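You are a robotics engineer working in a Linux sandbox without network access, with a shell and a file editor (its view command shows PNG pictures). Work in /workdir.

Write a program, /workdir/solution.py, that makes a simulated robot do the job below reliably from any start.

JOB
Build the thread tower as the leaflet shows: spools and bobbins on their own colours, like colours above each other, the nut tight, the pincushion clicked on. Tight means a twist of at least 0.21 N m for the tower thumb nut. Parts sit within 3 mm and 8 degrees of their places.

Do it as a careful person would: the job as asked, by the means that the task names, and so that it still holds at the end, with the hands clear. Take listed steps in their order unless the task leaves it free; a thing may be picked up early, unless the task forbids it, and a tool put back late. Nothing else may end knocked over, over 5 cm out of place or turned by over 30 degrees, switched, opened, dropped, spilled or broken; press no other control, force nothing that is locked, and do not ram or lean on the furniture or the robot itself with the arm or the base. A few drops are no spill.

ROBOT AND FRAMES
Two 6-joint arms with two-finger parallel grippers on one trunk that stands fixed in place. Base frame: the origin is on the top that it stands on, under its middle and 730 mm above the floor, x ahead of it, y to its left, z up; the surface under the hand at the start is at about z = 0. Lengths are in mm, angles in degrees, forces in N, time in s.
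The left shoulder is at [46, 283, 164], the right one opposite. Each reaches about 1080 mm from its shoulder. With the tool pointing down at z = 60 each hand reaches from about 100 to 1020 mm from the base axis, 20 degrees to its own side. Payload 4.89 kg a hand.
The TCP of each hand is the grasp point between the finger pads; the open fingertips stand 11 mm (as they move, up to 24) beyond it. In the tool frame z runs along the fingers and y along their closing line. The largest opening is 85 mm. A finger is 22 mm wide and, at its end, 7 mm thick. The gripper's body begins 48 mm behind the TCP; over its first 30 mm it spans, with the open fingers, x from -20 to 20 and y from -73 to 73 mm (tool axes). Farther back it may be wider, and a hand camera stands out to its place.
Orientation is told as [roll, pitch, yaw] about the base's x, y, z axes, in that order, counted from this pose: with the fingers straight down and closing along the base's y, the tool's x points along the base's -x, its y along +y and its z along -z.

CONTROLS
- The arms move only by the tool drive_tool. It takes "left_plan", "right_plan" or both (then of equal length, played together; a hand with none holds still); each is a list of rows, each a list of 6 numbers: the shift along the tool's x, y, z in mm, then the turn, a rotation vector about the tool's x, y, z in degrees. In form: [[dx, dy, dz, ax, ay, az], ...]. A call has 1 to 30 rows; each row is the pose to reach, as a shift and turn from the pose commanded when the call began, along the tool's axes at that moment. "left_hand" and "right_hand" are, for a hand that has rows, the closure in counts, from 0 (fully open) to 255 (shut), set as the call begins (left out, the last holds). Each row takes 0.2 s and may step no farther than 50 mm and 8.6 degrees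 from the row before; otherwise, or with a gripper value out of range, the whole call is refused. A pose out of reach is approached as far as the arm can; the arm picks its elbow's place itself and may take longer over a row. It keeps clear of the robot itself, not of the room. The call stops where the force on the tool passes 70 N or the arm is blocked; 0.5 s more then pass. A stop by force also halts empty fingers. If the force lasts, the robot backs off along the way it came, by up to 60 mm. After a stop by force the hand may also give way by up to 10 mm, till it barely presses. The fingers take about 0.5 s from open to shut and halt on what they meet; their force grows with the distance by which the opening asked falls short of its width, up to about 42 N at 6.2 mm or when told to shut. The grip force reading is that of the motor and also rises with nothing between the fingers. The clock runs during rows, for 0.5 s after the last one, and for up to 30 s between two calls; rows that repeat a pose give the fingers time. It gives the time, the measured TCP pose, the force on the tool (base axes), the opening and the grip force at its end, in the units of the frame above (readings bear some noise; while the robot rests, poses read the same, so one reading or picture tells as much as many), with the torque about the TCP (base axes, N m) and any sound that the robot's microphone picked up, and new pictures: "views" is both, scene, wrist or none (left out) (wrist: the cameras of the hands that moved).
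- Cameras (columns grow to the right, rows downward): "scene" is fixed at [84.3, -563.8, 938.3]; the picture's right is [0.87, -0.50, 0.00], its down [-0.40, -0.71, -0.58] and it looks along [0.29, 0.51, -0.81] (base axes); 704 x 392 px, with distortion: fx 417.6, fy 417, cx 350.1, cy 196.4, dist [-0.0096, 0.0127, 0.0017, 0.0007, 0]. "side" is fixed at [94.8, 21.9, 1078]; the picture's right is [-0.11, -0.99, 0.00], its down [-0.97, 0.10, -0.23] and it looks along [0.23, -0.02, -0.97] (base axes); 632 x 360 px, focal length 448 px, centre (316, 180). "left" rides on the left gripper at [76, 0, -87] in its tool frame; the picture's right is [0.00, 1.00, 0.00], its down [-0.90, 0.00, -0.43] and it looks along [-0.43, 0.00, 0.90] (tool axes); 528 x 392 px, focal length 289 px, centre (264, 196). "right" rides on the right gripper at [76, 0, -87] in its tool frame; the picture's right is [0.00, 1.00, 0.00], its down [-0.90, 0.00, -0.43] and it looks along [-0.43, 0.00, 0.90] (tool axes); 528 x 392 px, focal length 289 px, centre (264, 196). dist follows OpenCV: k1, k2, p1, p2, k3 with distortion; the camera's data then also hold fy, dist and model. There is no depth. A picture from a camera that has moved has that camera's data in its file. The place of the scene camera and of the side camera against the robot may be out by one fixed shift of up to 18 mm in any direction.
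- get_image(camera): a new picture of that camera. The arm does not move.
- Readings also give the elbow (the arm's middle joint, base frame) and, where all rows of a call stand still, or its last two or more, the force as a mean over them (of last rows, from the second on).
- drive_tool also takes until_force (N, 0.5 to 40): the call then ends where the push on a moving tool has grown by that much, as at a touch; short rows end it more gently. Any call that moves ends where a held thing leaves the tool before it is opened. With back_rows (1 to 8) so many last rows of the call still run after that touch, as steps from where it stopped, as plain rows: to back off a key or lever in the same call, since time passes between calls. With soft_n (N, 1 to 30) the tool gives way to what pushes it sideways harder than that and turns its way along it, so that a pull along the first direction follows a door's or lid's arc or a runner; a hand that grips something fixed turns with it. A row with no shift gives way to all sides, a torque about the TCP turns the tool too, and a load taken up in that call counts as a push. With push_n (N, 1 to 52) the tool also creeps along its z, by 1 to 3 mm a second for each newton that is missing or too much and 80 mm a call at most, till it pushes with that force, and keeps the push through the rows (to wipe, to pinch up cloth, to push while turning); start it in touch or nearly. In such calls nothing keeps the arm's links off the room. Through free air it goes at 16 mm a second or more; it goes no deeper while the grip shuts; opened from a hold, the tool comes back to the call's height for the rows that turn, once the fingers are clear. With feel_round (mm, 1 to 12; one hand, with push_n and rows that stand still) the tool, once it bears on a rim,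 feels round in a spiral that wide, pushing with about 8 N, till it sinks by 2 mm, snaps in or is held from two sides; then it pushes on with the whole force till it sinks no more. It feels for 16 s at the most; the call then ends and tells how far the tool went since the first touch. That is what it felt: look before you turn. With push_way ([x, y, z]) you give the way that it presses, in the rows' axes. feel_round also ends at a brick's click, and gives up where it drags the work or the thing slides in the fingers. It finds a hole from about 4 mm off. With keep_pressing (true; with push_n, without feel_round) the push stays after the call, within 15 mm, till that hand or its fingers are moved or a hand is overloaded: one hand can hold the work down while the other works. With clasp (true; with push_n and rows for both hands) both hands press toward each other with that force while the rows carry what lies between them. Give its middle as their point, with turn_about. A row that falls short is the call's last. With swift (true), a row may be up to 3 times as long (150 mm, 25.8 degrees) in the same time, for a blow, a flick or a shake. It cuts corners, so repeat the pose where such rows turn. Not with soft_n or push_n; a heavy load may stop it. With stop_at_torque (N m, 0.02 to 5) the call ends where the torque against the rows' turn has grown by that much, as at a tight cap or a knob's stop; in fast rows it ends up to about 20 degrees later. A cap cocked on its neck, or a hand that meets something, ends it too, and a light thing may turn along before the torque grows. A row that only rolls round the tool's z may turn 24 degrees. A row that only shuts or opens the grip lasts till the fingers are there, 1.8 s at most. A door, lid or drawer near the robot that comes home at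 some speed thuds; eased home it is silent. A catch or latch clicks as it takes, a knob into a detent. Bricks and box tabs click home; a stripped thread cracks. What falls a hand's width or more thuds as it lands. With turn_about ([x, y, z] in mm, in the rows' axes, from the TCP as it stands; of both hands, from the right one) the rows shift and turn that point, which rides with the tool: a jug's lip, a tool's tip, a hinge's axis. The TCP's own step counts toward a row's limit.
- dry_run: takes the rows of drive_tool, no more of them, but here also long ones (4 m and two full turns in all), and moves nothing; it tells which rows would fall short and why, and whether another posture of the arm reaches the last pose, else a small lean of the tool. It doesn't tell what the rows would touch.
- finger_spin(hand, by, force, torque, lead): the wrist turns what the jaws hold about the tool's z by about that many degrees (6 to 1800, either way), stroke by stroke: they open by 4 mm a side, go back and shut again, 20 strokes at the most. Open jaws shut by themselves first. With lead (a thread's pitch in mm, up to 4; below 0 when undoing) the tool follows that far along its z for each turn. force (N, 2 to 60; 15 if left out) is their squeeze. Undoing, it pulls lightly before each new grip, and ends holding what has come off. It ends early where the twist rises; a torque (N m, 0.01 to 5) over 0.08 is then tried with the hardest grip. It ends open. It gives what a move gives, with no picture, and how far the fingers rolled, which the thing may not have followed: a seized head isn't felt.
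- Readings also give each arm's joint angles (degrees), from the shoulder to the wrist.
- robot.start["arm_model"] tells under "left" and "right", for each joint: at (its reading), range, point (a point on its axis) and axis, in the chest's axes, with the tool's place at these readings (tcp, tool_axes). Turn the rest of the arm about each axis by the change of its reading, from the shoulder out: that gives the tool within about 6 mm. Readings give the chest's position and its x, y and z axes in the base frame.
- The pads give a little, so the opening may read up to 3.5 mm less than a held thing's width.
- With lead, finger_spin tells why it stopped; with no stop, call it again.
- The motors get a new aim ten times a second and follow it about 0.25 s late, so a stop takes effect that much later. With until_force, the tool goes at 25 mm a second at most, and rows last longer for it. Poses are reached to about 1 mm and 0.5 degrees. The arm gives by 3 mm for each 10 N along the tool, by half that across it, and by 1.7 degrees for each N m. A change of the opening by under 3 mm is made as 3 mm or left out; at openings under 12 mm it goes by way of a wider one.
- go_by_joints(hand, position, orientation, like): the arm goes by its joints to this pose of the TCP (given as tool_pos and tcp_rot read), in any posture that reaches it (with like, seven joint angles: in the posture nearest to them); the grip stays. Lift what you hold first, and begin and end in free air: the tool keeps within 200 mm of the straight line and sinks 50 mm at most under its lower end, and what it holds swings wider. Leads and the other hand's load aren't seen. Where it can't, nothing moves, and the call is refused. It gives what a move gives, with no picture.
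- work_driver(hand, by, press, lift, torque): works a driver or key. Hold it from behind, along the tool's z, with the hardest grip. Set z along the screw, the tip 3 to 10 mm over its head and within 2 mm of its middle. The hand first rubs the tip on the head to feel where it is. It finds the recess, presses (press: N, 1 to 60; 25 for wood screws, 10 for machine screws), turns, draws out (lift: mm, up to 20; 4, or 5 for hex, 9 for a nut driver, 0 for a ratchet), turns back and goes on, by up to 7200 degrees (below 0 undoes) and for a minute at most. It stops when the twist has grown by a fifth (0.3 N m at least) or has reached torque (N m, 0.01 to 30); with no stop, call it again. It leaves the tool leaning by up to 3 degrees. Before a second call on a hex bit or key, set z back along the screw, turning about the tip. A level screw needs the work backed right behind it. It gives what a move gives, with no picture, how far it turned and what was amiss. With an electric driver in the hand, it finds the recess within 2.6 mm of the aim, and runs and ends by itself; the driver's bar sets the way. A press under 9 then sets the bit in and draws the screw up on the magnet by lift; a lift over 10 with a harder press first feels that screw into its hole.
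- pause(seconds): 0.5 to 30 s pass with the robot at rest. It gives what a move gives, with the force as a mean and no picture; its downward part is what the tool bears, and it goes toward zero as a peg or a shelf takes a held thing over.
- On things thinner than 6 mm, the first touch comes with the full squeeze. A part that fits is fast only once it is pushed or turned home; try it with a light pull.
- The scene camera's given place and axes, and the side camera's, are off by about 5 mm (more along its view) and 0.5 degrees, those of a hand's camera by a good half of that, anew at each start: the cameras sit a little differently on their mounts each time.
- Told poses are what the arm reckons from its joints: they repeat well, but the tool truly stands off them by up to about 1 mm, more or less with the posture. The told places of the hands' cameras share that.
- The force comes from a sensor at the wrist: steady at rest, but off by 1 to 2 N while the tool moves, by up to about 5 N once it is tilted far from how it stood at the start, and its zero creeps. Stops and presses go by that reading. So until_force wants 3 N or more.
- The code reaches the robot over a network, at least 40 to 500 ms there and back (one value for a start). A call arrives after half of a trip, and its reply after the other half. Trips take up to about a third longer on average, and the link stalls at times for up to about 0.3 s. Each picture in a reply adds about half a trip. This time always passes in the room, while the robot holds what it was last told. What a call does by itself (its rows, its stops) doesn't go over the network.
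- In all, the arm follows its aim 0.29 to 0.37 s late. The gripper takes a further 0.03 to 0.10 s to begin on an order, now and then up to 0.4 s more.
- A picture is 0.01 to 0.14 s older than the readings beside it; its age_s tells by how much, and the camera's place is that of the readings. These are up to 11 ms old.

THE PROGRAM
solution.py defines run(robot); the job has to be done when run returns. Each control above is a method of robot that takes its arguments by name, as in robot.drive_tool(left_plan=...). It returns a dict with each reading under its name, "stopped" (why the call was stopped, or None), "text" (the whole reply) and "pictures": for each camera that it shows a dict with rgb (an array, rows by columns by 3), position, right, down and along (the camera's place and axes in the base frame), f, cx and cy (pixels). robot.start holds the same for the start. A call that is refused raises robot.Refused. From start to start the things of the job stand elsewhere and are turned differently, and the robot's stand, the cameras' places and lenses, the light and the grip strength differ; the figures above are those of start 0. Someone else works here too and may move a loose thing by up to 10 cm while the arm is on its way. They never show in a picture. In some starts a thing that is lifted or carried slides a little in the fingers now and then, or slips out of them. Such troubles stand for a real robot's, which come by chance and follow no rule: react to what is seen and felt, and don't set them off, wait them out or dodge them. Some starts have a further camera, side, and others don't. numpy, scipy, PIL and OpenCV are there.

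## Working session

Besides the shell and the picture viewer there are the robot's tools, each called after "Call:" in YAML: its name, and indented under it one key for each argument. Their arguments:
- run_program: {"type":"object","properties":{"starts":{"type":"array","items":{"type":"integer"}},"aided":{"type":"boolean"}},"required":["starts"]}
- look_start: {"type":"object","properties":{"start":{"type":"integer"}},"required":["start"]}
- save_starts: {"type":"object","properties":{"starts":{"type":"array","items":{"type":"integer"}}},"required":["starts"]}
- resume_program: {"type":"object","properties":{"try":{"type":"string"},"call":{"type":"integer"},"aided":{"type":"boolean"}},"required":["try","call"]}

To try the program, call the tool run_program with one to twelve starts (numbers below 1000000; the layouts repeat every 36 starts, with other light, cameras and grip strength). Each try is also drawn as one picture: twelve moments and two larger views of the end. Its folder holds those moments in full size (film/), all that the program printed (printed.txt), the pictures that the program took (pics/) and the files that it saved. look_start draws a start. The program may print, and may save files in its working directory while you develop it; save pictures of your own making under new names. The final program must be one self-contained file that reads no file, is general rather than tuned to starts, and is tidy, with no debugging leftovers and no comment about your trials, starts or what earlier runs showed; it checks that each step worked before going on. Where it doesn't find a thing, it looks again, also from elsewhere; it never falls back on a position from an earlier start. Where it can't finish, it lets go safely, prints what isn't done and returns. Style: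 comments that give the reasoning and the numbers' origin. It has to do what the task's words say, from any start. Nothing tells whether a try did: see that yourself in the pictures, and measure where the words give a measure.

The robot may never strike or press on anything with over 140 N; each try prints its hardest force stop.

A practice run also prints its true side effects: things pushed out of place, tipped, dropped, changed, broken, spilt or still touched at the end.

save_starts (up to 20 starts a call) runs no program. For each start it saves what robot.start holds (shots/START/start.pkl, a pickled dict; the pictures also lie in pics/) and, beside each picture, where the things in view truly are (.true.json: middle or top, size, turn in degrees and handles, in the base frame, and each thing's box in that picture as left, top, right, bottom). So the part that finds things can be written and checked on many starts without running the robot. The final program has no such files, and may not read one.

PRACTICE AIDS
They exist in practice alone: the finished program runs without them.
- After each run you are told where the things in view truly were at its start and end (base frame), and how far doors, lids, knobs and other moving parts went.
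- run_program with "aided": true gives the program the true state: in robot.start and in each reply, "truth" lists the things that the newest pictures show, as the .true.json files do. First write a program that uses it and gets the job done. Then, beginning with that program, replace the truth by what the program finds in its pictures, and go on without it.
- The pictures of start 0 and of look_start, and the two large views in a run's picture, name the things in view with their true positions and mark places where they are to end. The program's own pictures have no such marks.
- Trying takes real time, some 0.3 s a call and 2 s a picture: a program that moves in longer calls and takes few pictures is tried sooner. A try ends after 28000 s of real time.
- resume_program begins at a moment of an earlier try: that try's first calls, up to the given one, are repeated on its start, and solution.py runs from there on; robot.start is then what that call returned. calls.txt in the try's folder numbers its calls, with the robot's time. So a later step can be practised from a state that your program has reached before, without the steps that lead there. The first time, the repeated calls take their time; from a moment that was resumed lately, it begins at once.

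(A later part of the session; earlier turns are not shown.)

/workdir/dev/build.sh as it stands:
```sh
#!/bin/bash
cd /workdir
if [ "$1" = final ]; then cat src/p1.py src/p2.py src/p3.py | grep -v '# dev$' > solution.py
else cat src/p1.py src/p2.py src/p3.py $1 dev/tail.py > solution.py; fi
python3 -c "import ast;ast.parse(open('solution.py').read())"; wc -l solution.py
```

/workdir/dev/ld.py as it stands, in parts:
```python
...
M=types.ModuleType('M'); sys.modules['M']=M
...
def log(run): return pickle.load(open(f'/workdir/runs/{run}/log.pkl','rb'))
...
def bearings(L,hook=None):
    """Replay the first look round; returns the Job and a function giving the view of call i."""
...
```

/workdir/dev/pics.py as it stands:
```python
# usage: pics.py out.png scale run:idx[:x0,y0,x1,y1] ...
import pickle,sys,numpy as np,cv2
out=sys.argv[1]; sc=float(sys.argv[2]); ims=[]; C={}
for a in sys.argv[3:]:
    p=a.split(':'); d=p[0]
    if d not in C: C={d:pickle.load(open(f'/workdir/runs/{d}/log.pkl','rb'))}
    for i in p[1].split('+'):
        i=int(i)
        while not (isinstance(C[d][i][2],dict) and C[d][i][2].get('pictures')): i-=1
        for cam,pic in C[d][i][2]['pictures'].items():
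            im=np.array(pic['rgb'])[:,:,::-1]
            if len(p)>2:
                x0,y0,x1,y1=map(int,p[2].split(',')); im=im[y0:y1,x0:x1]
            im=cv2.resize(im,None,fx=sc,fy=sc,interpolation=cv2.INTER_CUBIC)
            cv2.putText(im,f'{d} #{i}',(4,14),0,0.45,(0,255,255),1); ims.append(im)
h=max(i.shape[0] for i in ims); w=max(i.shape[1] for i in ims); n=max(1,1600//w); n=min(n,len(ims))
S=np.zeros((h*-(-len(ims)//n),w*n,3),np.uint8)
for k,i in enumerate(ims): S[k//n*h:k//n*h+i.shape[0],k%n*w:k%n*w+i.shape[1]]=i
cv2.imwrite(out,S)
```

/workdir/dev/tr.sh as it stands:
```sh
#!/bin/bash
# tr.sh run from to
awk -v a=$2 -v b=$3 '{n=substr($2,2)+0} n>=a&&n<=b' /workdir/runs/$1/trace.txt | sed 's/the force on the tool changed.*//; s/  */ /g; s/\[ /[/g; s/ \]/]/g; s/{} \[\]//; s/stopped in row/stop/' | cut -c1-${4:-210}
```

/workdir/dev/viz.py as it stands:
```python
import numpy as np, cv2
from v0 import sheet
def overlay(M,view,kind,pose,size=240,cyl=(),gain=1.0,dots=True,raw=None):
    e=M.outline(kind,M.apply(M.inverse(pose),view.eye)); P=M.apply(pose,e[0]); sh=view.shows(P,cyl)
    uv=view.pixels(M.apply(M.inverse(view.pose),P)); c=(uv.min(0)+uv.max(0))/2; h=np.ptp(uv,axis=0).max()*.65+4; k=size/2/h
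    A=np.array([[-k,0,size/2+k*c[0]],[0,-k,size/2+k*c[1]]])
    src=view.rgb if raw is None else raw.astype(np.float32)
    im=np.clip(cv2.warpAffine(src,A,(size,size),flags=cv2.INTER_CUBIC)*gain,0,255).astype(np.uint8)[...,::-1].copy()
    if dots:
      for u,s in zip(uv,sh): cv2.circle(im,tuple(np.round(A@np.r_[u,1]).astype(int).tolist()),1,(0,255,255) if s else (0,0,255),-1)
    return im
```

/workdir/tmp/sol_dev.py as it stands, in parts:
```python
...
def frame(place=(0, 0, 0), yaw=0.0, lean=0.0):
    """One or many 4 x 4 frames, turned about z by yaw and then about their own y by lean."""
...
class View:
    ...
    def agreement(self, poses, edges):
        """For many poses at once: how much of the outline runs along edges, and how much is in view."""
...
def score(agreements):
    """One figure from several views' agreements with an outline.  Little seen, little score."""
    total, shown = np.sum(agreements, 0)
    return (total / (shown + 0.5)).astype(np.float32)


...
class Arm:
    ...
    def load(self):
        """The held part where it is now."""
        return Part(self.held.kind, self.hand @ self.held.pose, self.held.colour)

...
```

Call:
run_program:
  starts: [46,48,50,51]
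  aided: true

```text
start 46: the program ran to its end; ended at 2531 s after 1476 calls; force stops 0; side effects: none; picture: runs/036_start46/film.png
truly, at the start (base frame, mm): thread tower base middle [316.0, -32.0, 93.0], turned -85.0 degrees; wooden spool middle [282.0, 206.0, 30.0], turned -176.0 degrees; matching bobbin middle [277.0, 152.0, 13.0], turned 168.0 degrees; wooden spool middle [287.0, 286.0, 30.0], turned -172.0 degrees; matching bobbin middle [296.0, 246.0, 13.0], turned -87.0 degrees; wooden spool middle [492.0, 285.0, 23.0], turned 82.0 degrees; matching bobbin middle [225.0, 254.0, 13.0], turned 35.0 degrees; wooden spool middle [343.0, 276.0, 30.0], turned -89.0 degrees; matching bobbin middle [493.0, 156.0, 6.0], turned 38.0 degrees; wooden spool middle [422.0, 260.0, 30.0], turned -90.0 degrees; matching bobbin middle [393.0, 320.0, 13.0], turned -115.0 degrees; wooden spool middle [405.0, 199.0, 30.0], turned 82.0 degrees; matching bobbin middle [556.0, 102.0, 6.0], turned 120.0 degrees; long column middle [389.0, 141.0, 39.0], turned -155.0 degrees; short column middle [342.0, 132.0, 21.0], turned -90.0 degrees; bobbin tier middle [412.0, -382.0, 20.0], turned -90.0 degrees
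truly, at the end (base frame, mm): thread tower base middle [316.0, -32.0, 93.0], turned -85.0 degrees; wooden spool middle [259.0, -72.0, 45.0], turned -175.0 degrees; matching bobbin middle [275.0, -60.0, 100.0], turned 158.0 degrees; wooden spool middle [323.0, -102.0, 45.0], turned -175.0 degrees; matching bobbin middle [320.0, -81.0, 100.0], turned -86.0 degrees; wooden spool middle [380.0, -61.0, 45.0], turned 90.0 degrees; matching bobbin middle [361.0, -53.0, 100.0], turned 40.0 degrees; wooden spool middle [373.0, 8.0, 45.0], turned -88.0 degrees; matching bobbin middle [358.0, -3.0, 100.0], turned 164.0 degrees; wooden spool middle [310.0, 37.0, 45.0], turned -90.0 degrees; matching bobbin middle [312.0, 18.0, 100.0], turned 36.0 degrees; wooden spool middle [253.0, -2.0, 45.0], turned -54.0 degrees; matching bobbin middle [271.0, -10.0, 100.0], turned -165.0 degrees; long column middle [316.0, -32.0, 54.0], turned -148.0 degrees; short column middle [316.0, -32.0, 126.0], turned 161.0 degrees; bobbin tier middle [316.0, -32.0, 99.0], turned -85.0 degrees
Trouble: the purple spool slipped out of the fingers.
Trouble: the long column slipped out of the fingers.
Trouble: the bobbin tier slipped out of the fingers.
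Trouble: the purple bobbin slipped out of the fingers.
Trouble: the green bobbin slipped out of the fingers.
Trouble: the blue bobbin slipped out of the fingers.
Trouble: the left arm was held up: out of reach.
Trouble: the left arm was held up: out of reach.
Trouble: the left arm was held up: stopped in row 2 (left hand): the held thing left the tool; the commanded pose is now the measured one.
Trouble: the blue bobbin has been moved.
Trouble: the blue bobbin has been moved.
Trouble: the blue bobbin has been moved.
Trouble: the blue bobbin has been moved.
Trouble: the blue bobbin has been moved.
Trouble: the blue bobbin has been moved.
Trouble: the blue bobbin has been moved.
Trouble: the blue bobbin has been moved.
Trouble: the blue bobbin has been moved.
Trouble: the blue bobbin has been moved.
Trouble: the blue bobbin has been moved.
Trouble: the blue bobbin has been moved.
Trouble: the blue bobbin has been moved.
Trouble: the blue bobbin has been moved.
Trouble: the short column slipped out of the fingers.
Trouble: the thimble tier slipped out of the fingers.
Trouble: the thumb nut slipped out of the fingers.
Trouble: the thumb nut hasn't stayed where it was put.
Trouble: the thimble slipped out of the fingers.
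Trouble: the thimble slipped out of the fingers.
Trouble: the right arm was held up: out of reach.
Trouble: the pincushion slipped out of the fingers.
The thread tower is built.

start 48: the program ran to its end; ended at 3076 s after 1538 calls; force stops 0; side effects: none; picture: runs/036_start48/film.png
truly, at the start (base frame, mm): thread tower base middle [224.0, -89.0, 93.0], turned 3.0 degrees; wooden spool middle [397.0, 283.0, 30.0], turned 68.0 degrees; matching bobbin middle [221.0, 234.0, 13.0], turned 17.0 degrees; wooden spool middle [486.0, 224.0, 23.0], turned 85.0 degrees; matching bobbin middle [296.0, 210.0, 13.0], turned -90.0 degrees; wooden spool middle [422.0, 144.0, 30.0], turned -90.0 degrees; matching bobbin middle [238.0, 276.0, 13.0], turned -90.0 degrees; wooden spool middle [489.0, 123.0, 23.0], turned -106.0 degrees; matching bobbin middle [282.0, 170.0, 13.0], turned 139.0 degrees; wooden spool middle [360.0, 136.0, 30.0], turned 28.0 degrees; matching bobbin middle [408.0, 221.0, 13.0], turned 104.0 degrees; wooden spool middle [340.0, 193.0, 30.0], turned -32.0 degrees; matching bobbin middle [296.0, 276.0, 13.0], turned -90.0 degrees; long column middle [415.0, 82.0, 39.0], turned -90.0 degrees; short column middle [362.0, 67.0, 21.0], turned 19.0 degrees; bobbin tier middle [356.0, -439.0, 20.0], turned 79.0 degrees
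truly, at the end (base frame, mm): thread tower base middle [224.0, -90.0, 93.0], turned 2.0 degrees; wooden spool middle [261.0, -149.0, 45.0], turned 66.0 degrees; matching bobbin middle [251.0, -132.0, 100.0], turned -9.0 degrees; wooden spool middle [295.0, -87.0, 45.0], turned 49.0 degrees; matching bobbin middle [275.0, -87.0, 100.0], turned -90.0 degrees; wooden spool middle [258.0, -28.0, 45.0], turned -91.0 degrees; matching bobbin middle [247.0, -45.0, 100.0], turned -61.0 degrees; wooden spool middle [188.0, -31.0, 45.0], turned -107.0 degrees; matching bobbin middle [197.0, -47.0, 100.0], turned -94.0 degrees; wooden spool middle [155.0, -92.0, 45.0], turned 89.0 degrees; matching bobbin middle [175.0, -92.0, 100.0], turned 141.0 degrees; wooden spool middle [191.0, -151.0, 45.0], turned -34.0 degrees; matching bobbin middle [202.0, -134.0, 100.0], turned -90.0 degrees; long column middle [224.0, -89.0, 54.0], turned 128.0 degrees; short column middle [225.0, -90.0, 126.0], turned -23.0 degrees; bobbin tier middle [224.0, -90.0, 99.0], turned 3.0 degrees
Trouble: the blue spool slipped out of the fingers.
Trouble: the green spool has been moved.
Trouble: the long column slipped out of the fingers.
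Trouble: the bobbin tier slipped out of the fingers.
Trouble: the green bobbin slipped out of the fingers.
Trouble: the blue bobbin slipped out of the fingers.
Trouble: the short column slipped out of the fingers.
Trouble: the thimble tier slipped out of the fingers.
Trouble: the thumb nut slipped out of the fingers.
Trouble: the thumb nut slipped out of the fingers.
Trouble: the thimble slipped out of the fingers.
Trouble: the thimble doesn't sit in its place.
Stopped: a thimble is nowhere to be found.
Not done: 1 x thimble to set, 1 x pincushion to set.

start 50: the program ran to its end; ended at 2416 s after 1383 calls; force stops 0; side effects: none; picture: runs/036_start50/film.png
truly, at the start (base frame, mm): thread tower base middle [216.0, -25.0, 93.0], turned 176.0 degrees; wooden spool middle [283.0, 185.0, 30.0], turned 110.0 degrees; matching bobbin middle [238.0, 260.0, 13.0], turned -90.0 degrees; wooden spool middle [491.0, 173.0, 23.0], turned -23.0 degrees; matching bobbin middle [339.0, 236.0, 13.0], turned -3.0 degrees; wooden spool middle [385.0, 322.0, 30.0], turned 18.0 degrees; matching bobbin middle [238.0, 326.0, 13.0], turned -90.0 degrees; wooden spool middle [302.0, 306.0, 30.0], turned 28.0 degrees; matching bobbin middle [494.0, 265.0, 6.0], turned -18.0 degrees; wooden spool middle [486.0, 316.0, 23.0], turned 155.0 degrees; matching bobbin middle [238.0, 194.0, 13.0], turned -90.0 degrees; wooden spool middle [336.0, 179.0, 30.0], turned -114.0 degrees; matching bobbin middle [221.0, 157.0, 13.0], turned -62.0 degrees; long column middle [411.0, 115.0, 39.0], turned 129.0 degrees; short column middle [342.0, 132.0, 21.0], turned -90.0 degrees; bobbin tier middle [405.0, -375.0, 20.0], turned -91.0 degrees
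truly, at the end (base frame, mm): thread tower base middle [216.0, -25.0, 93.0], turned 176.0 degrees; wooden spool middle [185.0, 37.0, 45.0], turned 110.0 degrees; matching bobbin middle [195.0, 20.0, 100.0], turned -5.0 degrees; wooden spool middle [146.0, -21.0, 45.0], turned -18.0 degrees; matching bobbin middle [166.0, -21.0, 100.0], turned -3.0 degrees; wooden spool middle [177.0, -83.0, 45.0], turned 11.0 degrees; matching bobbin middle [188.0, -67.0, 100.0], turned 174.0 degrees; wooden spool middle [247.0, -88.0, 45.0], turned 32.0 degrees; matching bobbin middle [238.0, -71.0, 100.0], turned -18.0 degrees; wooden spool middle [286.0, -30.0, 45.0], turned -175.0 degrees; matching bobbin middle [266.0, -29.0, 100.0], turned -62.0 degrees; wooden spool middle [255.0, 32.0, 45.0], turned -143.0 degrees; matching bobbin middle [244.0, 16.0, 100.0], turned -111.0 degrees; long column middle [216.0, -25.0, 54.0], turned 90.0 degrees; short column middle [216.0, -26.0, 126.0], turned 131.0 degrees; bobbin tier middle [216.0, -26.0, 99.0], turned 176.0 degrees
Trouble: the orange spool slipped out of the fingers.
Trouble: the long column slipped out of the fingers.
Trouble: the bobbin tier slipped out of the fingers.
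Trouble: the purple bobbin slipped out of the fingers.
Trouble: the blue bobbin slipped out of the fingers.
Trouble: the short column slipped out of the fingers.
Trouble: the thimble tier slipped out of the fingers.
Trouble: the thumb nut slipped out of the fingers.
Trouble: the thimble slipped out of the fingers.
Trouble: the jaws didn't get hold of the thimble.
Trouble: the jaws didn't get hold of the thimble.
Trouble: the thimble slipped out of the fingers.
Trouble: the jaws didn't get hold of the thimble.
Trouble: the jaws didn't get hold of the thimble.
Trouble: the jaws didn't get hold of the thimble.
Trouble: the pincushion slipped out of the fingers.
The thread tower is built.

start 51: the program ran to its end; ended at 2386 s after 1224 calls; force stops 2, the hardest at 74 N; side effects: none; picture: runs/036_start51/film.png
truly, at the start (base frame, mm): thread tower base middle [320.0, -76.0, 93.0], turned -89.0 degrees; wooden spool middle [472.0, 251.0, 23.0], turned 93.0 degrees; matching bobbin middle [238.0, 210.0, 13.0], turned -90.0 degrees; wooden spool middle [387.0, 266.0, 30.0], turned -57.0 degrees; matching bobbin middle [426.0, 147.0, 13.0], turned 14.0 degrees; wooden spool middle [377.0, 152.0, 30.0], turned -88.0 degrees; matching bobbin middle [238.0, 276.0, 13.0], turned -90.0 degrees; wooden spool middle [486.0, 188.0, 23.0], turned 11.0 degrees; matching bobbin middle [288.0, 173.0, 13.0], turned -84.0 degrees; wooden spool middle [422.0, 210.0, 30.0], turned -90.0 degrees; matching bobbin middle [223.0, 170.0, 13.0], turned 18.0 degrees; wooden spool middle [489.0, 132.0, 23.0], turned 56.0 degrees; matching bobbin middle [296.0, 276.0, 13.0], turned -90.0 degrees; long column middle [411.0, 93.0, 39.0], turned -166.0 degrees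; short column middle [306.0, 87.0, 21.0], turned 76.0 degrees; bobbin tier middle [412.0, -432.0, 20.0], turned -90.0 degrees
truly, at the end (base frame, mm): thread tower base middle [320.0, -76.0, 93.0], turned -89.0 degrees; wooden spool middle [260.0, -112.0, 45.0], turned 83.0 degrees; matching bobbin middle [277.0, -102.0, 100.0], turned -101.0 degrees; wooden spool middle [321.0, -146.0, 45.0], turned -58.0 degrees; matching bobbin middle [320.0, -125.0, 100.0], turned 11.0 degrees; wooden spool middle [380.0, -111.0, 45.0], turned -57.0 degrees; matching bobbin middle [363.0, -100.0, 100.0], turned -92.0 degrees; wooden spool middle [379.0, -41.0, 45.0], turned -40.0 degrees; matching bobbin middle [363.0, -50.0, 100.0], turned -82.0 degrees; wooden spool middle [319.0, -6.0, 45.0], turned -91.0 degrees; matching bobbin middle [319.0, -25.0, 100.0], turned 128.0 degrees; wooden spool middle [259.0, -42.0, 45.0], turned 69.0 degrees; matching bobbin middle [276.0, -52.0, 100.0], turned -156.0 degrees; long column middle [320.0, -77.0, 54.0], turned -128.0 degrees; short column middle [320.0, -76.0, 126.0], turned 91.0 degrees; bobbin tier middle [320.0, -76.0, 99.0], turned -89.0 degrees
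Trouble: the purple spool slipped out of the fingers.
Trouble: the long column slipped out of the fingers.
Trouble: the bobbin tier slipped out of the fingers.
Trouble: the orange bobbin slipped out of the fingers.
Trouble: the blue bobbin slipped out of the fingers.
Trouble: the short column slipped out of the fingers.
Trouble: the thimble tier slipped out of the fingers.
Trouble: the thumb nut slipped out of the fingers.
Trouble: the thimble slipped out of the fingers.
Trouble: the jaws didn't get hold of the thimble.
Trouble: the jaws didn't get hold of the thimble.
Trouble: the jaws didn't get hold of the thimble.
Trouble: the jaws didn't get hold of the thimble.
Trouble: the thimble hasn't stayed where it was put.
Trouble: the jaws didn't get hold of the thimble.
Trouble: the jaws didn't get hold of the thimble.
Trouble: the jaws didn't get hold of the thimble.
Trouble: the jaws didn't get hold of the thimble.
Trouble: the jaws didn't get hold of the thimble.
Trouble: the jaws didn't get hold of the thimble.
Trouble: the jaws didn't get hold of the thimble.
Trouble: the jaws didn't get hold of the thimble.
Trouble: the jaws didn't get hold of the thimble.
Trouble: the jaws didn't get hold of the thimble.
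Stopped: there is no way to grip the thimble.
Not done: 1 x thimble to set, 1 x pincushion to set.
```

```bash
cd /workdir && dev/build.sh >/dev/null; cat > dev/ev.sh <<'EOF'
#!/bin/bash
# ev.sh run from to [pattern] [width]
/workdir/dev/tr.sh $1 $2 $3 400 | grep -E "${4:-TROUBLE|FORCED|inspect|grasp|put down|hover|admit|gone}" | sed "s/'//g" | cut -c1-${5:-240}
EOF
chmod +x dev/ev.sh; grep -n "TROUBLE" runs/036_start46/trace.txt | sed -n '6,12p;23,24p' | cut -c1-120
```

```text
574: 754.0 #476 TROUBLE the blue bobbin slipped out of the fingers
592: 788.0 #498 TROUBLE the left arm was held up: out of reach
604: 809.9 #513 TROUBLE the left arm was held up: out of reach
606: 811.0 #515 TROUBLE the left arm was held up: stopped in row 2 (left hand): the held thing left the tool; the comman
619: 829.2 #529 TROUBLE the blue bobbin has been moved
641: 869.2 #553 TROUBLE the blue bobbin has been moved
671: 922.7 #587 TROUBLE the blue bobbin has been moved
945:1428.9 #891 TROUBLE the blue bobbin has been moved
1085:1605.7 #1007 TROUBLE the short column slipped out of the fingers
```

```bash
cd /workdir && dev/tr.sh 036_start46 484 498 190; dev/ev.sh 036_start46 499 590; dev/tr.sh 036_start46 512 515;  dev/ev.sh 036_start46 891 960
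```

```text
 763.9 #484 drive l [392.77 359.55 220.5 -90. 0.] 12 miss [0.5 -0.21 0.3] F [-0.8, -0.8, -0.1] w 85.2 
 764.8 #485 drive l [392.71 359.68 220.41 -90. -0.09] 1 miss [0.55 -0.15 0.21] F [-0.7, -0.8, 0.1] w 85.2 {'views': 'wrist'} []
 773.1 #487 drive l [402.8 404.96 122.98 30. 0.] 16 miss [0.5 -0.19 0.08] F [-0.3, -0.7, -0.1] w 85.2 
 774.0 #488 drive l [402.68 404.83 122.96 30.03 0.06] 1 miss [0.44 -0.08 -0.04] F [-0.1, -0.6, -0.1] w 85.2 {'views': 'wrist'} []
 777.2 #490 drive l [403.77 408.6 122.98 -60. 0.] 12 miss [-0.25 0.53 0.38] F [-0.4, -0.7, 0.1] w 85.2 
 778.2 #491 drive l [403.94 408.61 122.87 -59.97 -0.] 1 miss [-0.18 0.38 0.27] F [-0.5, -0.5, -0.3] w 85.2 {'views': 'wrist'} []
 781.0 #493 drive l [406.99 408.18 122.98 -135. 0.] 10 miss [-0.68 -0.21 -0.02] F [-0.4, -0.6, -0.1] w 85.2 
 781.9 #494 drive l [406.8 408.09 122.99 -135.06 0.03] 1 miss [-0.48 -0.15 -0.01] F [-0.5, -0.1, 0.0] w 85.2 {'views': 'wrist'} []
 781.9 #494 inspect bobbin [405.11 406.3 5.85] guess 0.90/0 ['0.66/0', '0.49/90', '0.32/90'] ['0.66/3', '0.51/90', '0.40/93', '0.57/6', '0.50/40'] [-0.57 -0.24 0.] conv 0.01 TRUE [0.5 0.9 0.
 781.9 #494 admit blue bobbin [404.54 406.06 5.85] q 0.66 shown 3.00 tilt 0
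 785.3 #496 drive l [404.54 406.06 109.2 -85. 10.] 7 miss [0.58 -0.22 -0.49] F [-1.0, -0.1, 0.1] w 33.5 {'left_hand': 154} []
 786.4 #497 drive l [404.54 406.06 57.43 -85. 10.] 2 miss [2.08 4.7 -9.13] F [6.9, 1.3, 22.0] w 36.8 
 788.0 #498 drive l [404.54 406.06 57.43 -85. 10.] 1 miss [2.12 4.93 -7.2] F [16.8, 5.7, 38.8] w 40.0 
 788.0 #498 TROUBLE the left arm was held up: out of reach
 809.9 #513 TROUBLE the left arm was held up: out of reach
 811.0 #515 TROUBLE the left arm was held up: stop 2 (left hand): the held thing left the tool; the commanded pose is now the measured one
 828.2 #528 grasp blue bobbin 24.24 [404.54 406.06 15.73 -85. 10.] 20.2 -85.0 10 tilt 0
 829.2 #529 hover blue bobbin True [0.38 -0.09 0.] 0.0 q 0.29 shown 1.00
 829.2 #529 TROUBLE the blue bobbin has been moved
 864.8 #549 inspect bobbin [404.55 404.52 10.3] guess 0.57/90 [0.69/0, 0.42/90, 0.33/90] [0.69/3, 0.41/90, 0.34/89, 0.63/162, 0.48/104] [0.07 1.56 -4.45] conv 0.04 TRUE [0.4 0.9 0.2] tilt 180
 864.8 #549 admit blue bobbin [404.61 406.09 5.85] q 0.69 shown 3.00 tilt 0
 868.3 #552 grasp blue bobbin 24.18 [404.61 406.09 15.73 -85. 10.] 20.2 -85.0 10 tilt 0
 869.2 #553 hover blue bobbin True [0.55 -0.07 0.] 0.0 q 0.23 shown 1.00
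 869.2 #553 TROUBLE the blue bobbin has been moved
 902.0 #573 inspect bobbin [304.23 576.2 10.3] guess 0.45/90 [0.36/90, 0.33/90, 0.27/0] [0.34/90, 0.42/80, 0.41/114, 0.41/61, 0.33/53] [16.08 4.08 0.] conv -0.12 TRUE [84.7 -173.3 -4.3] tilt 180
 918.3 #583 inspect bobbin [403.91 405.84 10.3] guess 0.46/90 [0.68/0, 0.35/90, 0.27/90] [0.68/3, 0.33/85, 0.29/90, 0.61/164, 0.47/108] [0.8 0.25 -4.45] conv 0.03 TRUE [0.3 0.9 0.2] tilt 180
 918.3 #583 admit blue bobbin [404.71 406.09 5.85] q 0.68 shown 3.00 tilt 0
 921.8 #586 grasp blue bobbin 24.12 [404.71 406.09 15.73 -85. 10.] 20.2 -85.0 10 tilt 0
 922.7 #587 hover blue bobbin True [0.44 -0.2 0.] 0.0 q 0.23 shown 1.00
 922.7 #587 TROUBLE the blue bobbin has been moved
 808.3 #512 drive l [404.54 406.06 57.43 -85. 10.] 2 miss [2.1 4.49 -9.74] F [5.1, -2.2, 25.5] w 35.5 
 809.9 #513 drive l [404.54 406.06 57.43 -85. 10.] 1 miss [2.08 4.4 -9.03] F [14.4, 0.9, 45.2] w 36.8 
 809.9 #513 TROUBLE the left arm was held up: out of reach
 811.0 #515 drive l [409.2 407.14 109.62 -84.92 10.9] 2 miss [-3.75 -7.07 19.45] F [-0.5, -0.6, -0.9] w 34.0 {} ['stop 2 (left hand): the held thing left the tool; the commanded pose is now the measu']
 811.0 #515 TROUBLE the left arm was held up: stop 2 (left hand): the held thing left the tool; the commanded pose is now the measured one
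1428.9 #891 hover blue bobbin True [0.14 -0.24 0.] 0.0 q 0.24 shown 1.00
1428.9 #891 TROUBLE the blue bobbin has been moved
1462.4 #911 inspect bobbin [404.68 404.4 10.3] guess 0.46/90 [0.68/0, 0.44/90, 0.27/90] [0.68/4, 0.43/93, 0.35/95, 0.59/163, 0.60/16, 0.52/35] [-0.07 1.73 -4.45] conv 0.03 TRUE [0.4 0.9 0.2] tilt 180
1462.4 #911 admit blue bobbin [404.61 406.12 5.85] q 0.68 shown 3.00 tilt 0
1474.0 #915 grasp blue bobbin 46.56 [404.61 398.12 15.73 90. -10.] 20.2 90.0 -10.0 tilt 0
1474.9 #916 hover blue bobbin True [-0.07 0.51 0.] 0.0 q 0.95 shown 1.00
1484.4 #922 put down [310. 199.43 23.43 90. -10.] tilt 0
1500.0 #934 inspect bobbin [310.12 207.83 13.35] guess 0.00/0 [0.89/0, 0.55/90, 0.21/90] [0.91/3, 0.57/85, 0.22/96] [-0.28 -0.41 -0.5] conv 0.24 TRUE [0.2 1.6 0.2] tilt 180
1500.0 #934 admit blue bobbin [309.84 207.43 12.85] q 0.89 shown 3.00 tilt 0
1502.7 #936 grasp blue bobbin 8.62 [309.84 207.43 21. -120. 0.] 20.2 -120.0 0 tilt 0
1503.6 #937 hover blue bobbin True [-0.05 -0.78 0.] 0.0 q 0.83 shown 1.00
1525.1 #951 grasp purple bobbin 8.95 [536.62 138.63 20.04 -40.21 -20.] 20.2 319.79 70.0 tilt 90
1526.0 #952 hover purple bobbin True [0.36 0.17 0.] -0.1 q 0.94 shown 1.00
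1535.3 #958 put down [390. 199.43 22.94 -0. 70.] tilt 0
```

```bash
cd /workdir && python3 dev/pics.py tmp/a.png 1 036_start46:485+488+529
```

```text
(no output)
```

View /workdir/tmp/a.png

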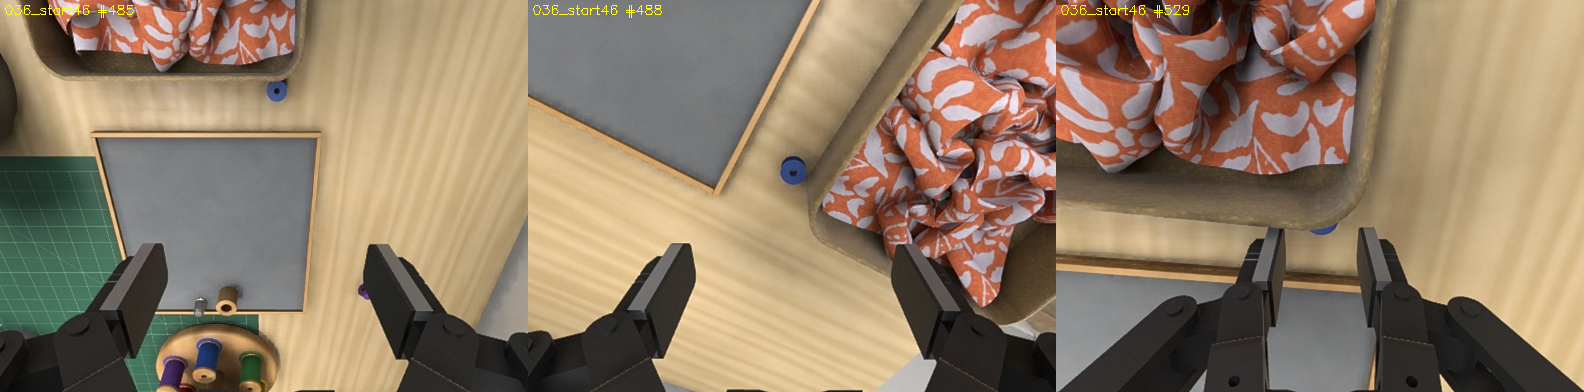

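```bash
cd /workdir && ls shots | head -30 | tr '\n' ' '; python3 - <<'EOF'
import json,glob,collections
R=collections.defaultdict(list)
for s in range(20):
    seen={}
    for f in glob.glob(f'/workdir/shots/{s}/pics/*.true.json'):
        j=json.load(open(f)); j=j if isinstance(j,list) else j.get('things',j)
        for t in j: seen[t['name']]=t
    for n,t in seen.items(): R[n].append((s,t))
for n,v in R.items(): print(n,len(v),{k:x for k,x in v[0][1].items() if k in('centre','size','yaw')})
EOF
python3 - <<'EOF'
import cv2,numpy as np
a=[cv2.imread(f'/workdir/shots/{s}/pics/000_scene.png') for s in (10,3,5,12)]
cv2.imwrite('/workdir/tmp/a.png',np.vstack([np.hstack(a[:2]),np.hstack(a[2:])]))
EOF
```

```text
0 1 10 11 12 13 14 15 16 17 18 19 2 3 4 5 6 7 8 9 thread tower base 20 {'centre': [320.0, -40.0, 93.0], 'size': [200.0, 200.0, 186.0], 'yaw': -90.0}
wooden spool 20 {'centre': [489.0, 251.0, 23.0], 'size': [32.0, 30.0, 46.0], 'yaw': -58.0}
matching bobbin 20 {'centre': [307.0, 295.0, 13.0], 'size': [20.0, 20.0, 12.0], 'yaw': -56.0}
long column 20 {'centre': [395.0, 132.0, 39.0], 'size': [28.0, 26.0, 64.0], 'yaw': -3.0}
short column 20 {'centre': [342.0, 132.0, 21.0], 'size': [28.0, 26.0, 28.0], 'yaw': -90.0}
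bobbin tier 20 {'centre': [412.0, -382.0, 20.0], 'size': [132.0, 132.0, 26.0], 'yaw': -90.0}
```

View /workdir/tmp/a.png

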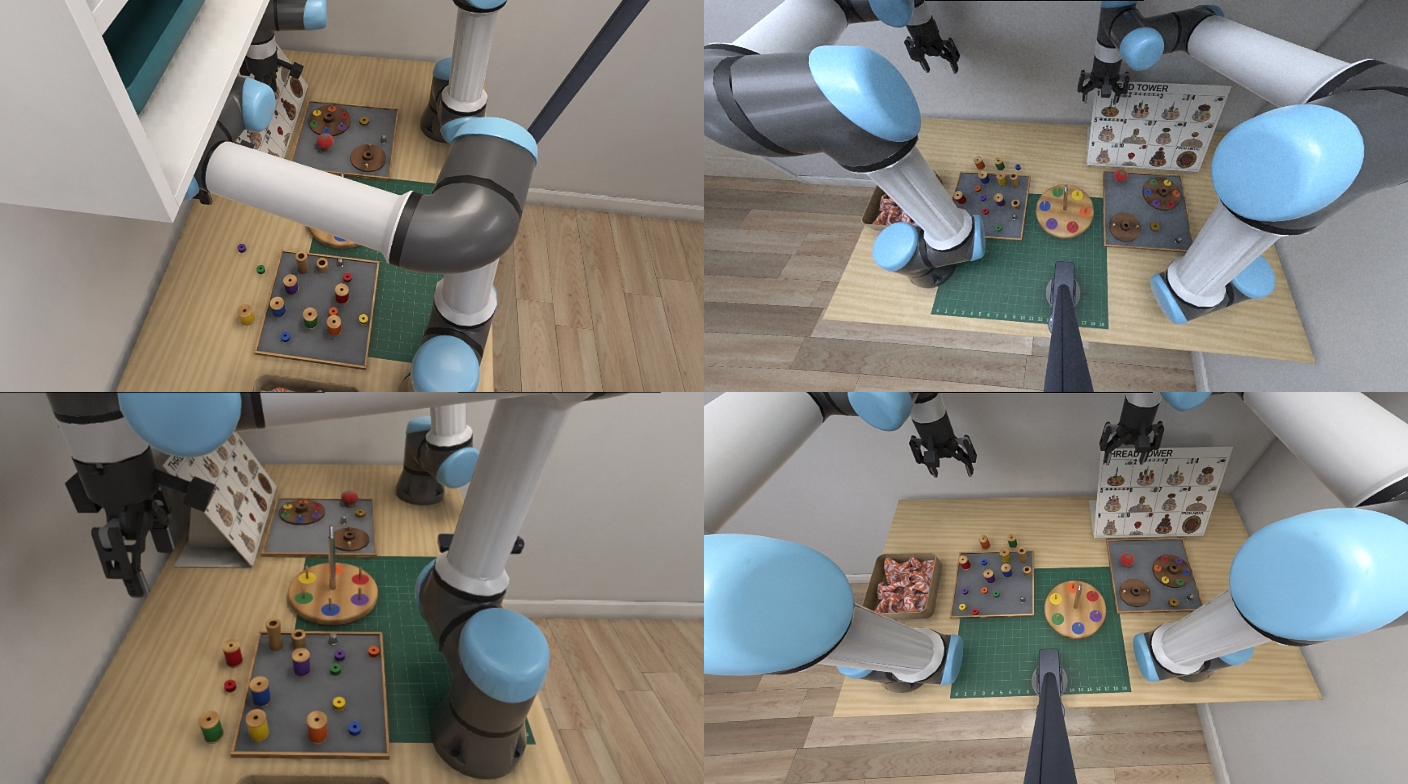

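```bash
cd /workdir && cat > dev/t10.py <<'EOF'
from ld import *
from scipy.optimize import minimize
for run in ('031_start39','031_start41','031_start36','031_start45'):
    L=log(run); J,V=bearings(L)
    P=[i for i,x in enumerate(L) if isinstance(x[2],dict) and x[2].get('pictures')][12:16]
    views=[V(i) for i in P]; low,high=J.trays[J.arms[0]]
    # straight rim lines: near (along x), and the two ends (along y)
    out=[]
    for name,way,span,rng in (('near y',0,(low[0]+60,high[0]-60),np.arange(high[1]+25,high[1]+100,1.)),('far x',1,(high[1]+90,high[1]+180),np.arange(high[0]-50,high[0]+50,1.)),('near x',1,(high[1]+90,high[1]+180),np.arange(low[0]-50,low[0]+50,1.)),('far y',0,(low[0]+60,high[0]-60),np.arange(high[1]+170,high[1]+280,1.))):
        pts=np.zeros((30,3)); pts[:,way]=np.linspace(*span,30); tan=np.zeros((30,3)); tan[:,way]=1
        zs=np.arange(50,130,1.); G=np.zeros((len(rng),len(zs),3)); G[...,1-way]=rng[:,None]; G[...,2]=zs
        s=M.score([v.agreement(M.frame(G.reshape(-1,3)),np.stack([pts,tan])) for v in views]).reshape(G.shape[:2])
        s[s<cv2.dilate(s,np.ones((5,5)))]=0; b=np.argsort(-s.ravel())[:3]
        ref={'near y':high[1],'far y':high[1],'far x':high[0],'near x':low[0]}[name]
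        out.append(name+' '+' '.join('(%.0f z%.0f %.2f)'%(G.reshape(-1,3)[k,1-way]-ref,G.reshape(-1,3)[k,2],s.ravel()[k]) for k in b))
    print(run,low,high,'\n   '+'\n   '.join(out))
EOF
python3 dev/t10.py
```

```text
031_start39 [160.   149.18] [398.   407.18] 
   near y (63 z58 0.74) (60 z62 0.73) (52 z72 0.72)
   far x (-37 z75 0.71) (-34 z66 0.70) (-22 z57 0.65)
   near x (3 z72 0.66) (1 z67 0.66) (-3 z59 0.66)
   far y (170 z109 0.31) (201 z91 0.28) (241 z69 0.28)
031_start41 [211.83 200.63] [452.49 462.28] 
   near y (60 z60 0.82) (66 z52 0.79) (47 z78 0.61)
   far x (-40 z74 0.66) (-32 z53 0.63) (-44 z81 0.63)
   near x (-3 z52 0.59) (1 z52 0.55) (1 z56 0.55)
   far y (197 z50 0.38) (181 z61 0.33) (190 z55 0.32)
MORE ['spool', 'long column', 'short column', 'bobbin', 'thimble']Traceback (most recent call last):
  File "/workdir/dev/t10.py", line 6, in <module>
    views=[V(i) for i in P]; low,high=J.trays[J.arms[0]]
                                      ~~~~~~~^^^^^^^^^^^
KeyError: <ld.FA object at 0x7f0a772063f0>
```

```bash
cd /workdir && sed -i "s/for run in .*/for run in ('036_start46',):/; s/\]\[12:16\]/ and 478<i<590]/" dev/t10.py && python3 dev/t10.py
```

```text
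036_start46 [210.    99.43] [448.   357.43] 
   near y (62 z59 0.81) (68 z50 0.69) (34 z70 0.60)
   far x (-27 z59 0.80) (-31 z59 0.71) (-31 z50 0.65)
   near x (-6 z59 0.92) (4 z69 0.72) (11 z75 0.69)
   far y (257 z61 0.86) (261 z57 0.82) (246 z70 0.43)
```

```bash
cd /workdir && a=$(grep -m1 "FORCED DROP thimble$" runs/036_start50/trace.txt | awk '{print substr($2,2)}'); dev/ev.sh 036_start50 $a 1330 "TROUBLE|FORCED|inspect|grasp|put down|hover|255|until_force.: 8" 230 | cut -d' ' -f3- | head -64
```

```text
FORCED DROP thimble
drive l [281.73 114.36 141.38 -90.17 6.78] 1 miss [0.03 -0.11 0.41] F [0.1, 0.6, -0.4] w 0.0 {left_hand: 255} []
TROUBLE the thimble slipped out of the fingers
inspect thimble [394.41 53.26 7.99] guess 0.66/97 [0.52/97, 0.28/180, 0.24/0] [0.51/96, 0.29/177, 0.26/6, 0.44/74, 0.45/82] [2.07 4.26 0.] conv -0.12 
inspect thimble [104.56 79.67 7.99] guess 0.72/97 [0.39/97, 0.37/97, 0.24/0] [0.33/100, 0.29/4, 0.37/69] [-7.57 -5.7 0.] conv -0.43 
inspect thimble [196.74 247.79 11.] guess 0.33/0 [0.38/97, 0.38/97] [0.44/93, 0.42/92, 0.32/51, 0.26/140] [0.63 2.31 -3.01] conv -0.36 
grasp thimble 13.86 [224.76 -352.28 26.14 15. 35.] 17.0 175.0 35 tilt 0
hover thimble True [-0.2 -1.69 0.] 0.0 q 0.48 shown 1.00
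drive r [224.55 -353.97 26.14 15. 35.] 11 miss [0.34 0.1 0.2] F [0.6, -0.8, 2.2] w 30.8 {until_force: 8} []
drive r [224.43 -353.98 26.15 15. 35.03] 1 miss [0.35 0.07 -0.02] F [0.5, -1.0, 2.7] w 16.8 {right_hand: 255} []
drive r [253.28 -24.81 255.13 57.44 17.46] 15 miss [0.16 -0.38 0.34] F [-0.2, 0.2, 0.5] w 85.0 {right_hand: 0} []
drive r [330. -255.7 220.5 -90. 0.] 12 miss [0.3 0.2 -0.4] F [0.3, -0.6, 0.0] w 85.0 
drive r [330.06 -255.6 220.62 -90. 0.06] 1 miss [0.11 0.14 -0.28] F [0.2, -0.7, 0.1] w 85.0 {views: wrist} []
inspect thimble [129.96 -175.91 11.] guess 0.37/0 [0.36/97, 0.34/97, 0.27/0] [0.33/6, 0.48/67, 0.36/48, 0.32/67] [-5.18 17.53 1.62] conv -0.34 
inspect thimble [194.29 -175.78 11.] guess 0.33/0 [0.36/97, 0.31/97] [0.32/96] [-2.32 -3.49 -3.01] conv -0.37 
inspect thimble [158.62 -175.9 11.] guess 0.34/0 [0.38/97, 0.33/97, 0.25/0] [0.40/96, 0.38/92, 0.26/4, 0.37/103, 0.36/66, 0.27/108] [-10.6 15.08 -3.01] conv -0.43 
inspect thimble [67.05 -4.75 11.] guess 0.42/0 [0.27/180, 0.26/97, 0.26/0] [0.28/178, 0.26/13, 0.34/72, 0.36/76, 0.32/106] [-10.39 -1.01 -0.3] conv -0.36 
inspect thimble [366.67 -158.48 7.99] guess 0.48/97 [0.36/97, 0.31/97, 0.20/180] [0.22/176, 0.35/75, 0.36/78] [5.53 -0.75 0.] conv -0.35 
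inspect thimble [103.03 -57.14 11.] guess 0.34/0 [0.43/97, 0.36/97, 0.28/0] [0.42/102, 0.31/6, 0.46/109, 0.40/77] [-9.83 2.03 -3.01] conv -0.39 
inspect thimble [394.11 50.65 7.99] guess 0.62/97 [0.64/97, 0.37/97, 0.30/0] [0.64/96, 0.27/4, 0.43/75, 0.37/111] [0.45 2.57 0.] conv 0.25 
grasp thimble 11.16 [388.29 55.65 17.02 -21.2 -25.] 17.0 338.8 72.0 tilt 97
hover thimble True [-0.31 0.35 0.] 0.9 q 0.85 shown 1.00
drive l [387.92 55.84 17.02 -21.2 -25.] 10 miss [0.31 0.13 -0.15] F [1.1, 0.3, -1.3] w 30.8 {until_force: 8} []
drive l [387.84 55.92 17.02 -21.19 -25.] 1 miss [0.35 0.05 -0.05] F [0.7, 0.8, -1.1] w 0.0 {left_hand: 255} []
TROUBLE the jaws didnt get hold of the thimble
inspect thimble [516.57 28.74 7.99] guess 0.60/97 [0.62/97, 0.31/0, 0.25/97] [0.64/98, 0.35/4, 0.34/96, 0.45/66, 0.41/55, 0.41/117] [0.42 0.2 0.] conv 0.04 
grasp thimble 10.93 [515.59 22.37 17.02 78.05 -25.] 17.0 78.05 72.0 tilt 97
hover thimble True [0.13 -0.7 0.] 0.5 q 0.60 shown 1.00
drive l [515.82 21.65 17.02 78.05 -25.] 10 miss [0.13 0.13 0.05] F [0.0, 0.3, -0.3] w 31.2 {until_force: 8} []
drive l [515.77 21.64 17. 78.06 -25.06] 1 miss [0.01 -0.74 -4.78] F [-1.8, -3.7, 8.2] w 0.0 {left_hand: 255} []
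TROUBLE the jaws didnt get hold of the thimble
inspect thimble [527.15 35.13 7.99] guess 0.67/97 [0.62/97, 0.40/97, 0.29/0] [0.62/95, 0.38/96, 0.29/2, 0.49/117, 0.35/146, 0.41/60] [-0.21 -0.26 0.] conv -0.01 
inspect thimble [376.93 -150.38 7.99] guess 0.49/97 [0.33/97, 0.29/97, 0.18/0] [0.40/87, 0.24/90, 0.32/107, 0.26/150, 0.29/29] [-3.49 -6.47 0.] conv -0.46 
inspect thimble [441.35 110.36 18.] guess 0.25/0 [0.42/97, 0.29/97] [0.44/92, 0.28/95, 0.33/73] [-2.13 0.73 -3.01] conv -0.24 
inspect thimble [175.29 -133.75 11.] guess 0.34/0 [0.31/97, 0.21/97] [0.35/100, 0.07/101, 0.34/67, 0.31/55] [-0.85 1.68 -3.01] conv -0.45 
inspect thimble [303.66 -105.49 11.] guess 0.37/0 [0.29/97, -0.02/97] [0.26/93, 0.05/91, 0.28/148, 0.25/53, 0.25/25] [-2.9 1.88 -3.01] conv -0.52 
inspect thimble [303.58 -130.7 11.] guess 0.34/0 [0.32/97, 0.31/97, 0.20/0] [0.26/8, 0.37/46, 0.36/69] [-3.93 -4.01 -3.01] conv -0.50 
inspect thimble [219.85 -152.22 11.] guess 0.36/0 [0.31/97, 0.25/0, 0.23/97] [0.35/95, 0.37/74, 0.27/28, 0.30/113] [3.3 -4.2 -3.01] conv -0.42 
inspect thimble [77.89 -81.29 11.] guess 0.34/0 [0.40/97, 0.37/97, 0.25/0] [0.43/105, 0.35/11, 0.40/77] [-6.9 -2.85 -3.01] conv -0.42 
inspect thimble [526.28 35.68 7.99] guess 0.46/97 [0.58/97, 0.32/97, 0.29/0] [0.32/1, 0.44/69, 0.64/97] [0.74 -0.81 0.] conv 0.01 
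grasp thimble 10.93 [524.07 28.84 17.02 63.94 -25.] 17.0 63.94 72.0 tilt 97
hover thimble True [-0.13 -0.49 0.] 0.8 q 0.58 shown 1.00
drive l [524.08 28.28 17.02 63.94 -25.] 10 miss [-0.48 -0.11 -0.11] F [0.0, 0.5, -0.8] w 31.2 {until_force: 8} []
drive l [524.17 28.37 17.11 63.89 -25.] 1 miss [-0.51 -0.2 -1.1] F [0.0, 1.4, 2.0] w 14.8 {left_hand: 255} []
put down [290. 181.01 23.39 45. 72.] tilt 1
inspect thimble [281.84 172.64 22.27] guess 0.00/1 [0.73/0, 0.42/97, 0.39/180] [0.39/98, 0.37/175] [-0.19 0.34 -4.27] conv 0.29 
grasp thimble 7.0 [281.65 172.99 22. -15. 0.] 17.0 -15.0 0 tilt 0
hover thimble True [0.21 -0.1 0.] 0.0 q 0.75 shown 1.00
drive l [281.86 172.88 22. -15. 0.] 11 miss [0.29 -0.24 -0.6] F [0.5, 0.5, -0.8] w 30.4 {until_force: 8} []
drive l [281.76 172.83 22.18 -15.06 0.] 1 miss [0.33 -0.09 -0.22] F [0.3, 0.6, -1.2] w 16.8 {left_hand: 255} []
FORCED DROP thimble
drive l [281.66 172.92 116.71 -14.94 28.65] 1 miss [0.15 0.13 0.24] F [-0.4, -0.2, -0.9] w 0.0 {left_hand: 255} []
TROUBLE the thimble slipped out of the fingers
inspect thimble [262.49 214.55 14.99] guess 0.55/97 [0.72/97, 0.31/0, 0.28/97] [0.70/97, 0.33/3, 0.20/100, 0.75/95, 0.43/69, 0.38/108] [0.24 0.07 0.] conv 0.35 
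grasp thimble 4.08 [261.68 207.99 24.02 81. -25.] 17.0 81.0 72.0 tilt 97
hover thimble True [0.11 -0.68 0.] 2.4 q 0.71 shown 1.00
drive l [262.24 207.25 24.02 81. -25.] 10 miss [0.02 0.15 0.43] F [0.1, 0.6, -0.5] w 30.4 {until_force: 8} []
drive l [262.2 207.31 23.91 80.9 -25.03] 1 miss [-0.41 -1.06 -5.68] F [-2.0, -3.6, 15.3] w 0.0 {left_hand: 255} []
TROUBLE the jaws didnt get hold of the thimble
inspect thimble [255.15 223.04 14.99] guess 0.61/97 [0.68/97, 0.32/180, 0.31/180] [0.69/96, 0.31/177, 0.27/170, 0.43/70, 0.38/110, 0.44/27] [0.2 -0.21 0.] conv 0.32 
admit thimble [255.35 222.83 14.99] q 0.68 shown 3.00 tilt 97
drive l [255.91 220.7 101.53 -10.89 -12.94] 14 miss [0.4 -0.76 0.34] F [0.8, 1.1, -1.2] w 31.2 {left_hand: 163} []
drive l [255.4 216.12 73.18 90.4 -25.] 13 miss [-0.78 -0.39 -0.56] F [0.0, 0.4, -0.3] w 31.2 {left_hand: 163} []
grasp thimble 4.04 [255.4 216.12 24.02 90.4 -25.] 17.0 90.4 72.0 tilt 97
```

```bash
cd /workdir && a=$(grep -m1 "FORCED DROP thimble$" runs/036_start51/trace.txt | awk '{print substr($2,2)}'); dev/ev.sh 036_start51 $a 1330 "FORCED|admit|grasp|put down|hand: 255|passed|70 N|overload" 150 | cut -d' ' -f2- | sed 's/drive . \[[^]]*\] 1 //' | head -60; python3 - <<'EOF'
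import pickle,collections
L=pickle.load(open('/workdir/runs/036_start51/log.pkl','rb'))
for i,(n,k,o) in enumerate(L):
    if isinstance(o,dict) and o.get('stopped') and 'as much as was asked' not in o['stopped'] and 'torque grew' not in o['stopped']: print(i,o['stopped'][:150])
EOF
```

```text
#749 FORCED DROP thimble
#771 admit thimble [410.21 93.97 14.99] q 0.56 shown 3.00 tilt 97
#777 grasp thimble 25.79 [220.99 -476.25 26.14 -160. -35.] 17.0 90.0 -35 tilt 0
#799 grasp thimble 33.09 [406.9 88.13 20.5 -119.56 0.] 17.0 -119.56 0.0 tilt 97
#805 put down [272. 172.03 20.9 -120. 0.] tilt 97
#817 admit thimble [275.68 177.5 14.99] q 0.62 shown 3.00 tilt 97
#820 grasp thimble 4.04 [272.36 171.66 24.02 60.39 -25.] 17.0 60.39 72.0 tilt 97
#823 miss [-0.45 0.28 -5.79] F [-1.4, -0.3, 5.0] w 0.0 {left_hand: 255} [stops so far: 1, the hardes
#844 admit thimble [280.41 185.61 14.99] q 0.58 shown 3.00 tilt 97
#846 grasp thimble 4.04 [276.72 180.01 24.02 56.58 -25.] 17.0 56.58 72.0 tilt 97
#870 admit thimble [416.57 203.99 14.99] q 0.58 shown 3.00 tilt 97
#872 grasp thimble 4.04 [409.86 203.81 24.02 1.5 -25.] 17.0 1.5 72.0 tilt 97
#895 admit thimble [427.66 202.64 14.99] q 0.64 shown 3.00 tilt 97
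#897 grasp thimble 4.05 [420.95 203. 24.02 -3.05 -25.] 17.0 356.95 72.0 tilt 97
#921 admit thimble [441.36 212.47 14.99] q 0.60 shown 3.00 tilt 97
#923 grasp thimble 12.57 [434.69 211.67 24.64 6.83 -35.] 17.0 6.83 62.0 tilt 97
#926 miss [-2.42 -0.29 -4.89] F [-2.4, -0.8, 4.4] w 13.9 {left_hand: 255} [stops so far: 2, the har
#930 put down [272. 152.03 24.14 0. 62.] tilt 4
#962 admit thimble [449.04 205.83 14.99] q 0.64 shown 3.00 tilt 97
#964 grasp thimble 21.04 [438.33 205.78 24.64 0.28 -35.] 17.0 0.28 62.0 tilt 97
#988 admit thimble [461.89 198.05 7.99] q 0.56 shown 3.00 tilt 97
#991 grasp thimble 37.32 [455.22 198.78 17. 83.71 0.] 22 443.71 0.0 tilt 97
#1014 admit thimble [461.2 197.53 7.99] q 0.45 shown 3.00 tilt 97
#1016 grasp thimble 45.43 [454.49 197.89 19.44 -93.07 15.] 22 266.93 15.0 tilt 97
#1040 admit thimble [459.87 200.08 7.99] q 0.59 shown 3.00 tilt 97
#1042 grasp thimble 50.91 [453.19 200.74 14.41 -95.64 5.] 22 264.36 5.0 tilt 97
#1065 admit thimble [461.32 198.03 7.99] q 0.47 shown 3.00 tilt 97
#1067 grasp thimble 56.24 [454.33 194.54 17. -94.21 0.] 22 265.79 0.0 tilt 97
#1091 admit thimble [461.37 197.26 7.99] q 0.47 shown 3.00 tilt 97
#1093 grasp thimble 60.85 [454.73 201.38 17.03 -91.04 60.] 22 268.96 60.0 tilt 97
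#1117 admit thimble [460.02 201.5 7.99] q 0.51 shown 3.00 tilt 97
#1119 grasp thimble 63.35 [453.33 202.07 13.5 -94.87 0.] 22 265.13 0.0 tilt 97
#1143 admit thimble [461.62 202.3 7.99] q 0.48 shown 3.00 tilt 97
#1145 grasp thimble 69.39 [454.84 206.18 17. -88.96 0.] 22 -88.96 0.0 tilt 97
#1169 admit thimble [461.41 201.78 7.99] q 0.40 shown 3.00 tilt 97
#1171 grasp thimble 72.85 [454.7 201.98 16.54 -91.7 20.] 22 268.3 20.0 tilt 97
#1195 admit thimble [460.06 200.03 7.99] q 0.51 shown 3.00 tilt 97
#1197 grasp thimble 72.78 [452.6 192.72 17.91 -95.55 -5.] 22 264.45 -5.0 tilt 97
#1220 admit thimble [461.6 198.12 7.99] q 0.52 shown 3.00 tilt 97
335 stopped in row 4 (right hand): it sank and bears again, or is held from two sides; the commanded pose is now the measured one
823 stopped in row 1 (left hand): the force on the tool passed its limit at 74 N (the readings are from after the stop); the commanded pose is now the mea
926 stopped in row 1 (left hand): the force on the tool passed its limit at 70 N (the readings are from after the stop); the commanded pose is now the mea
```

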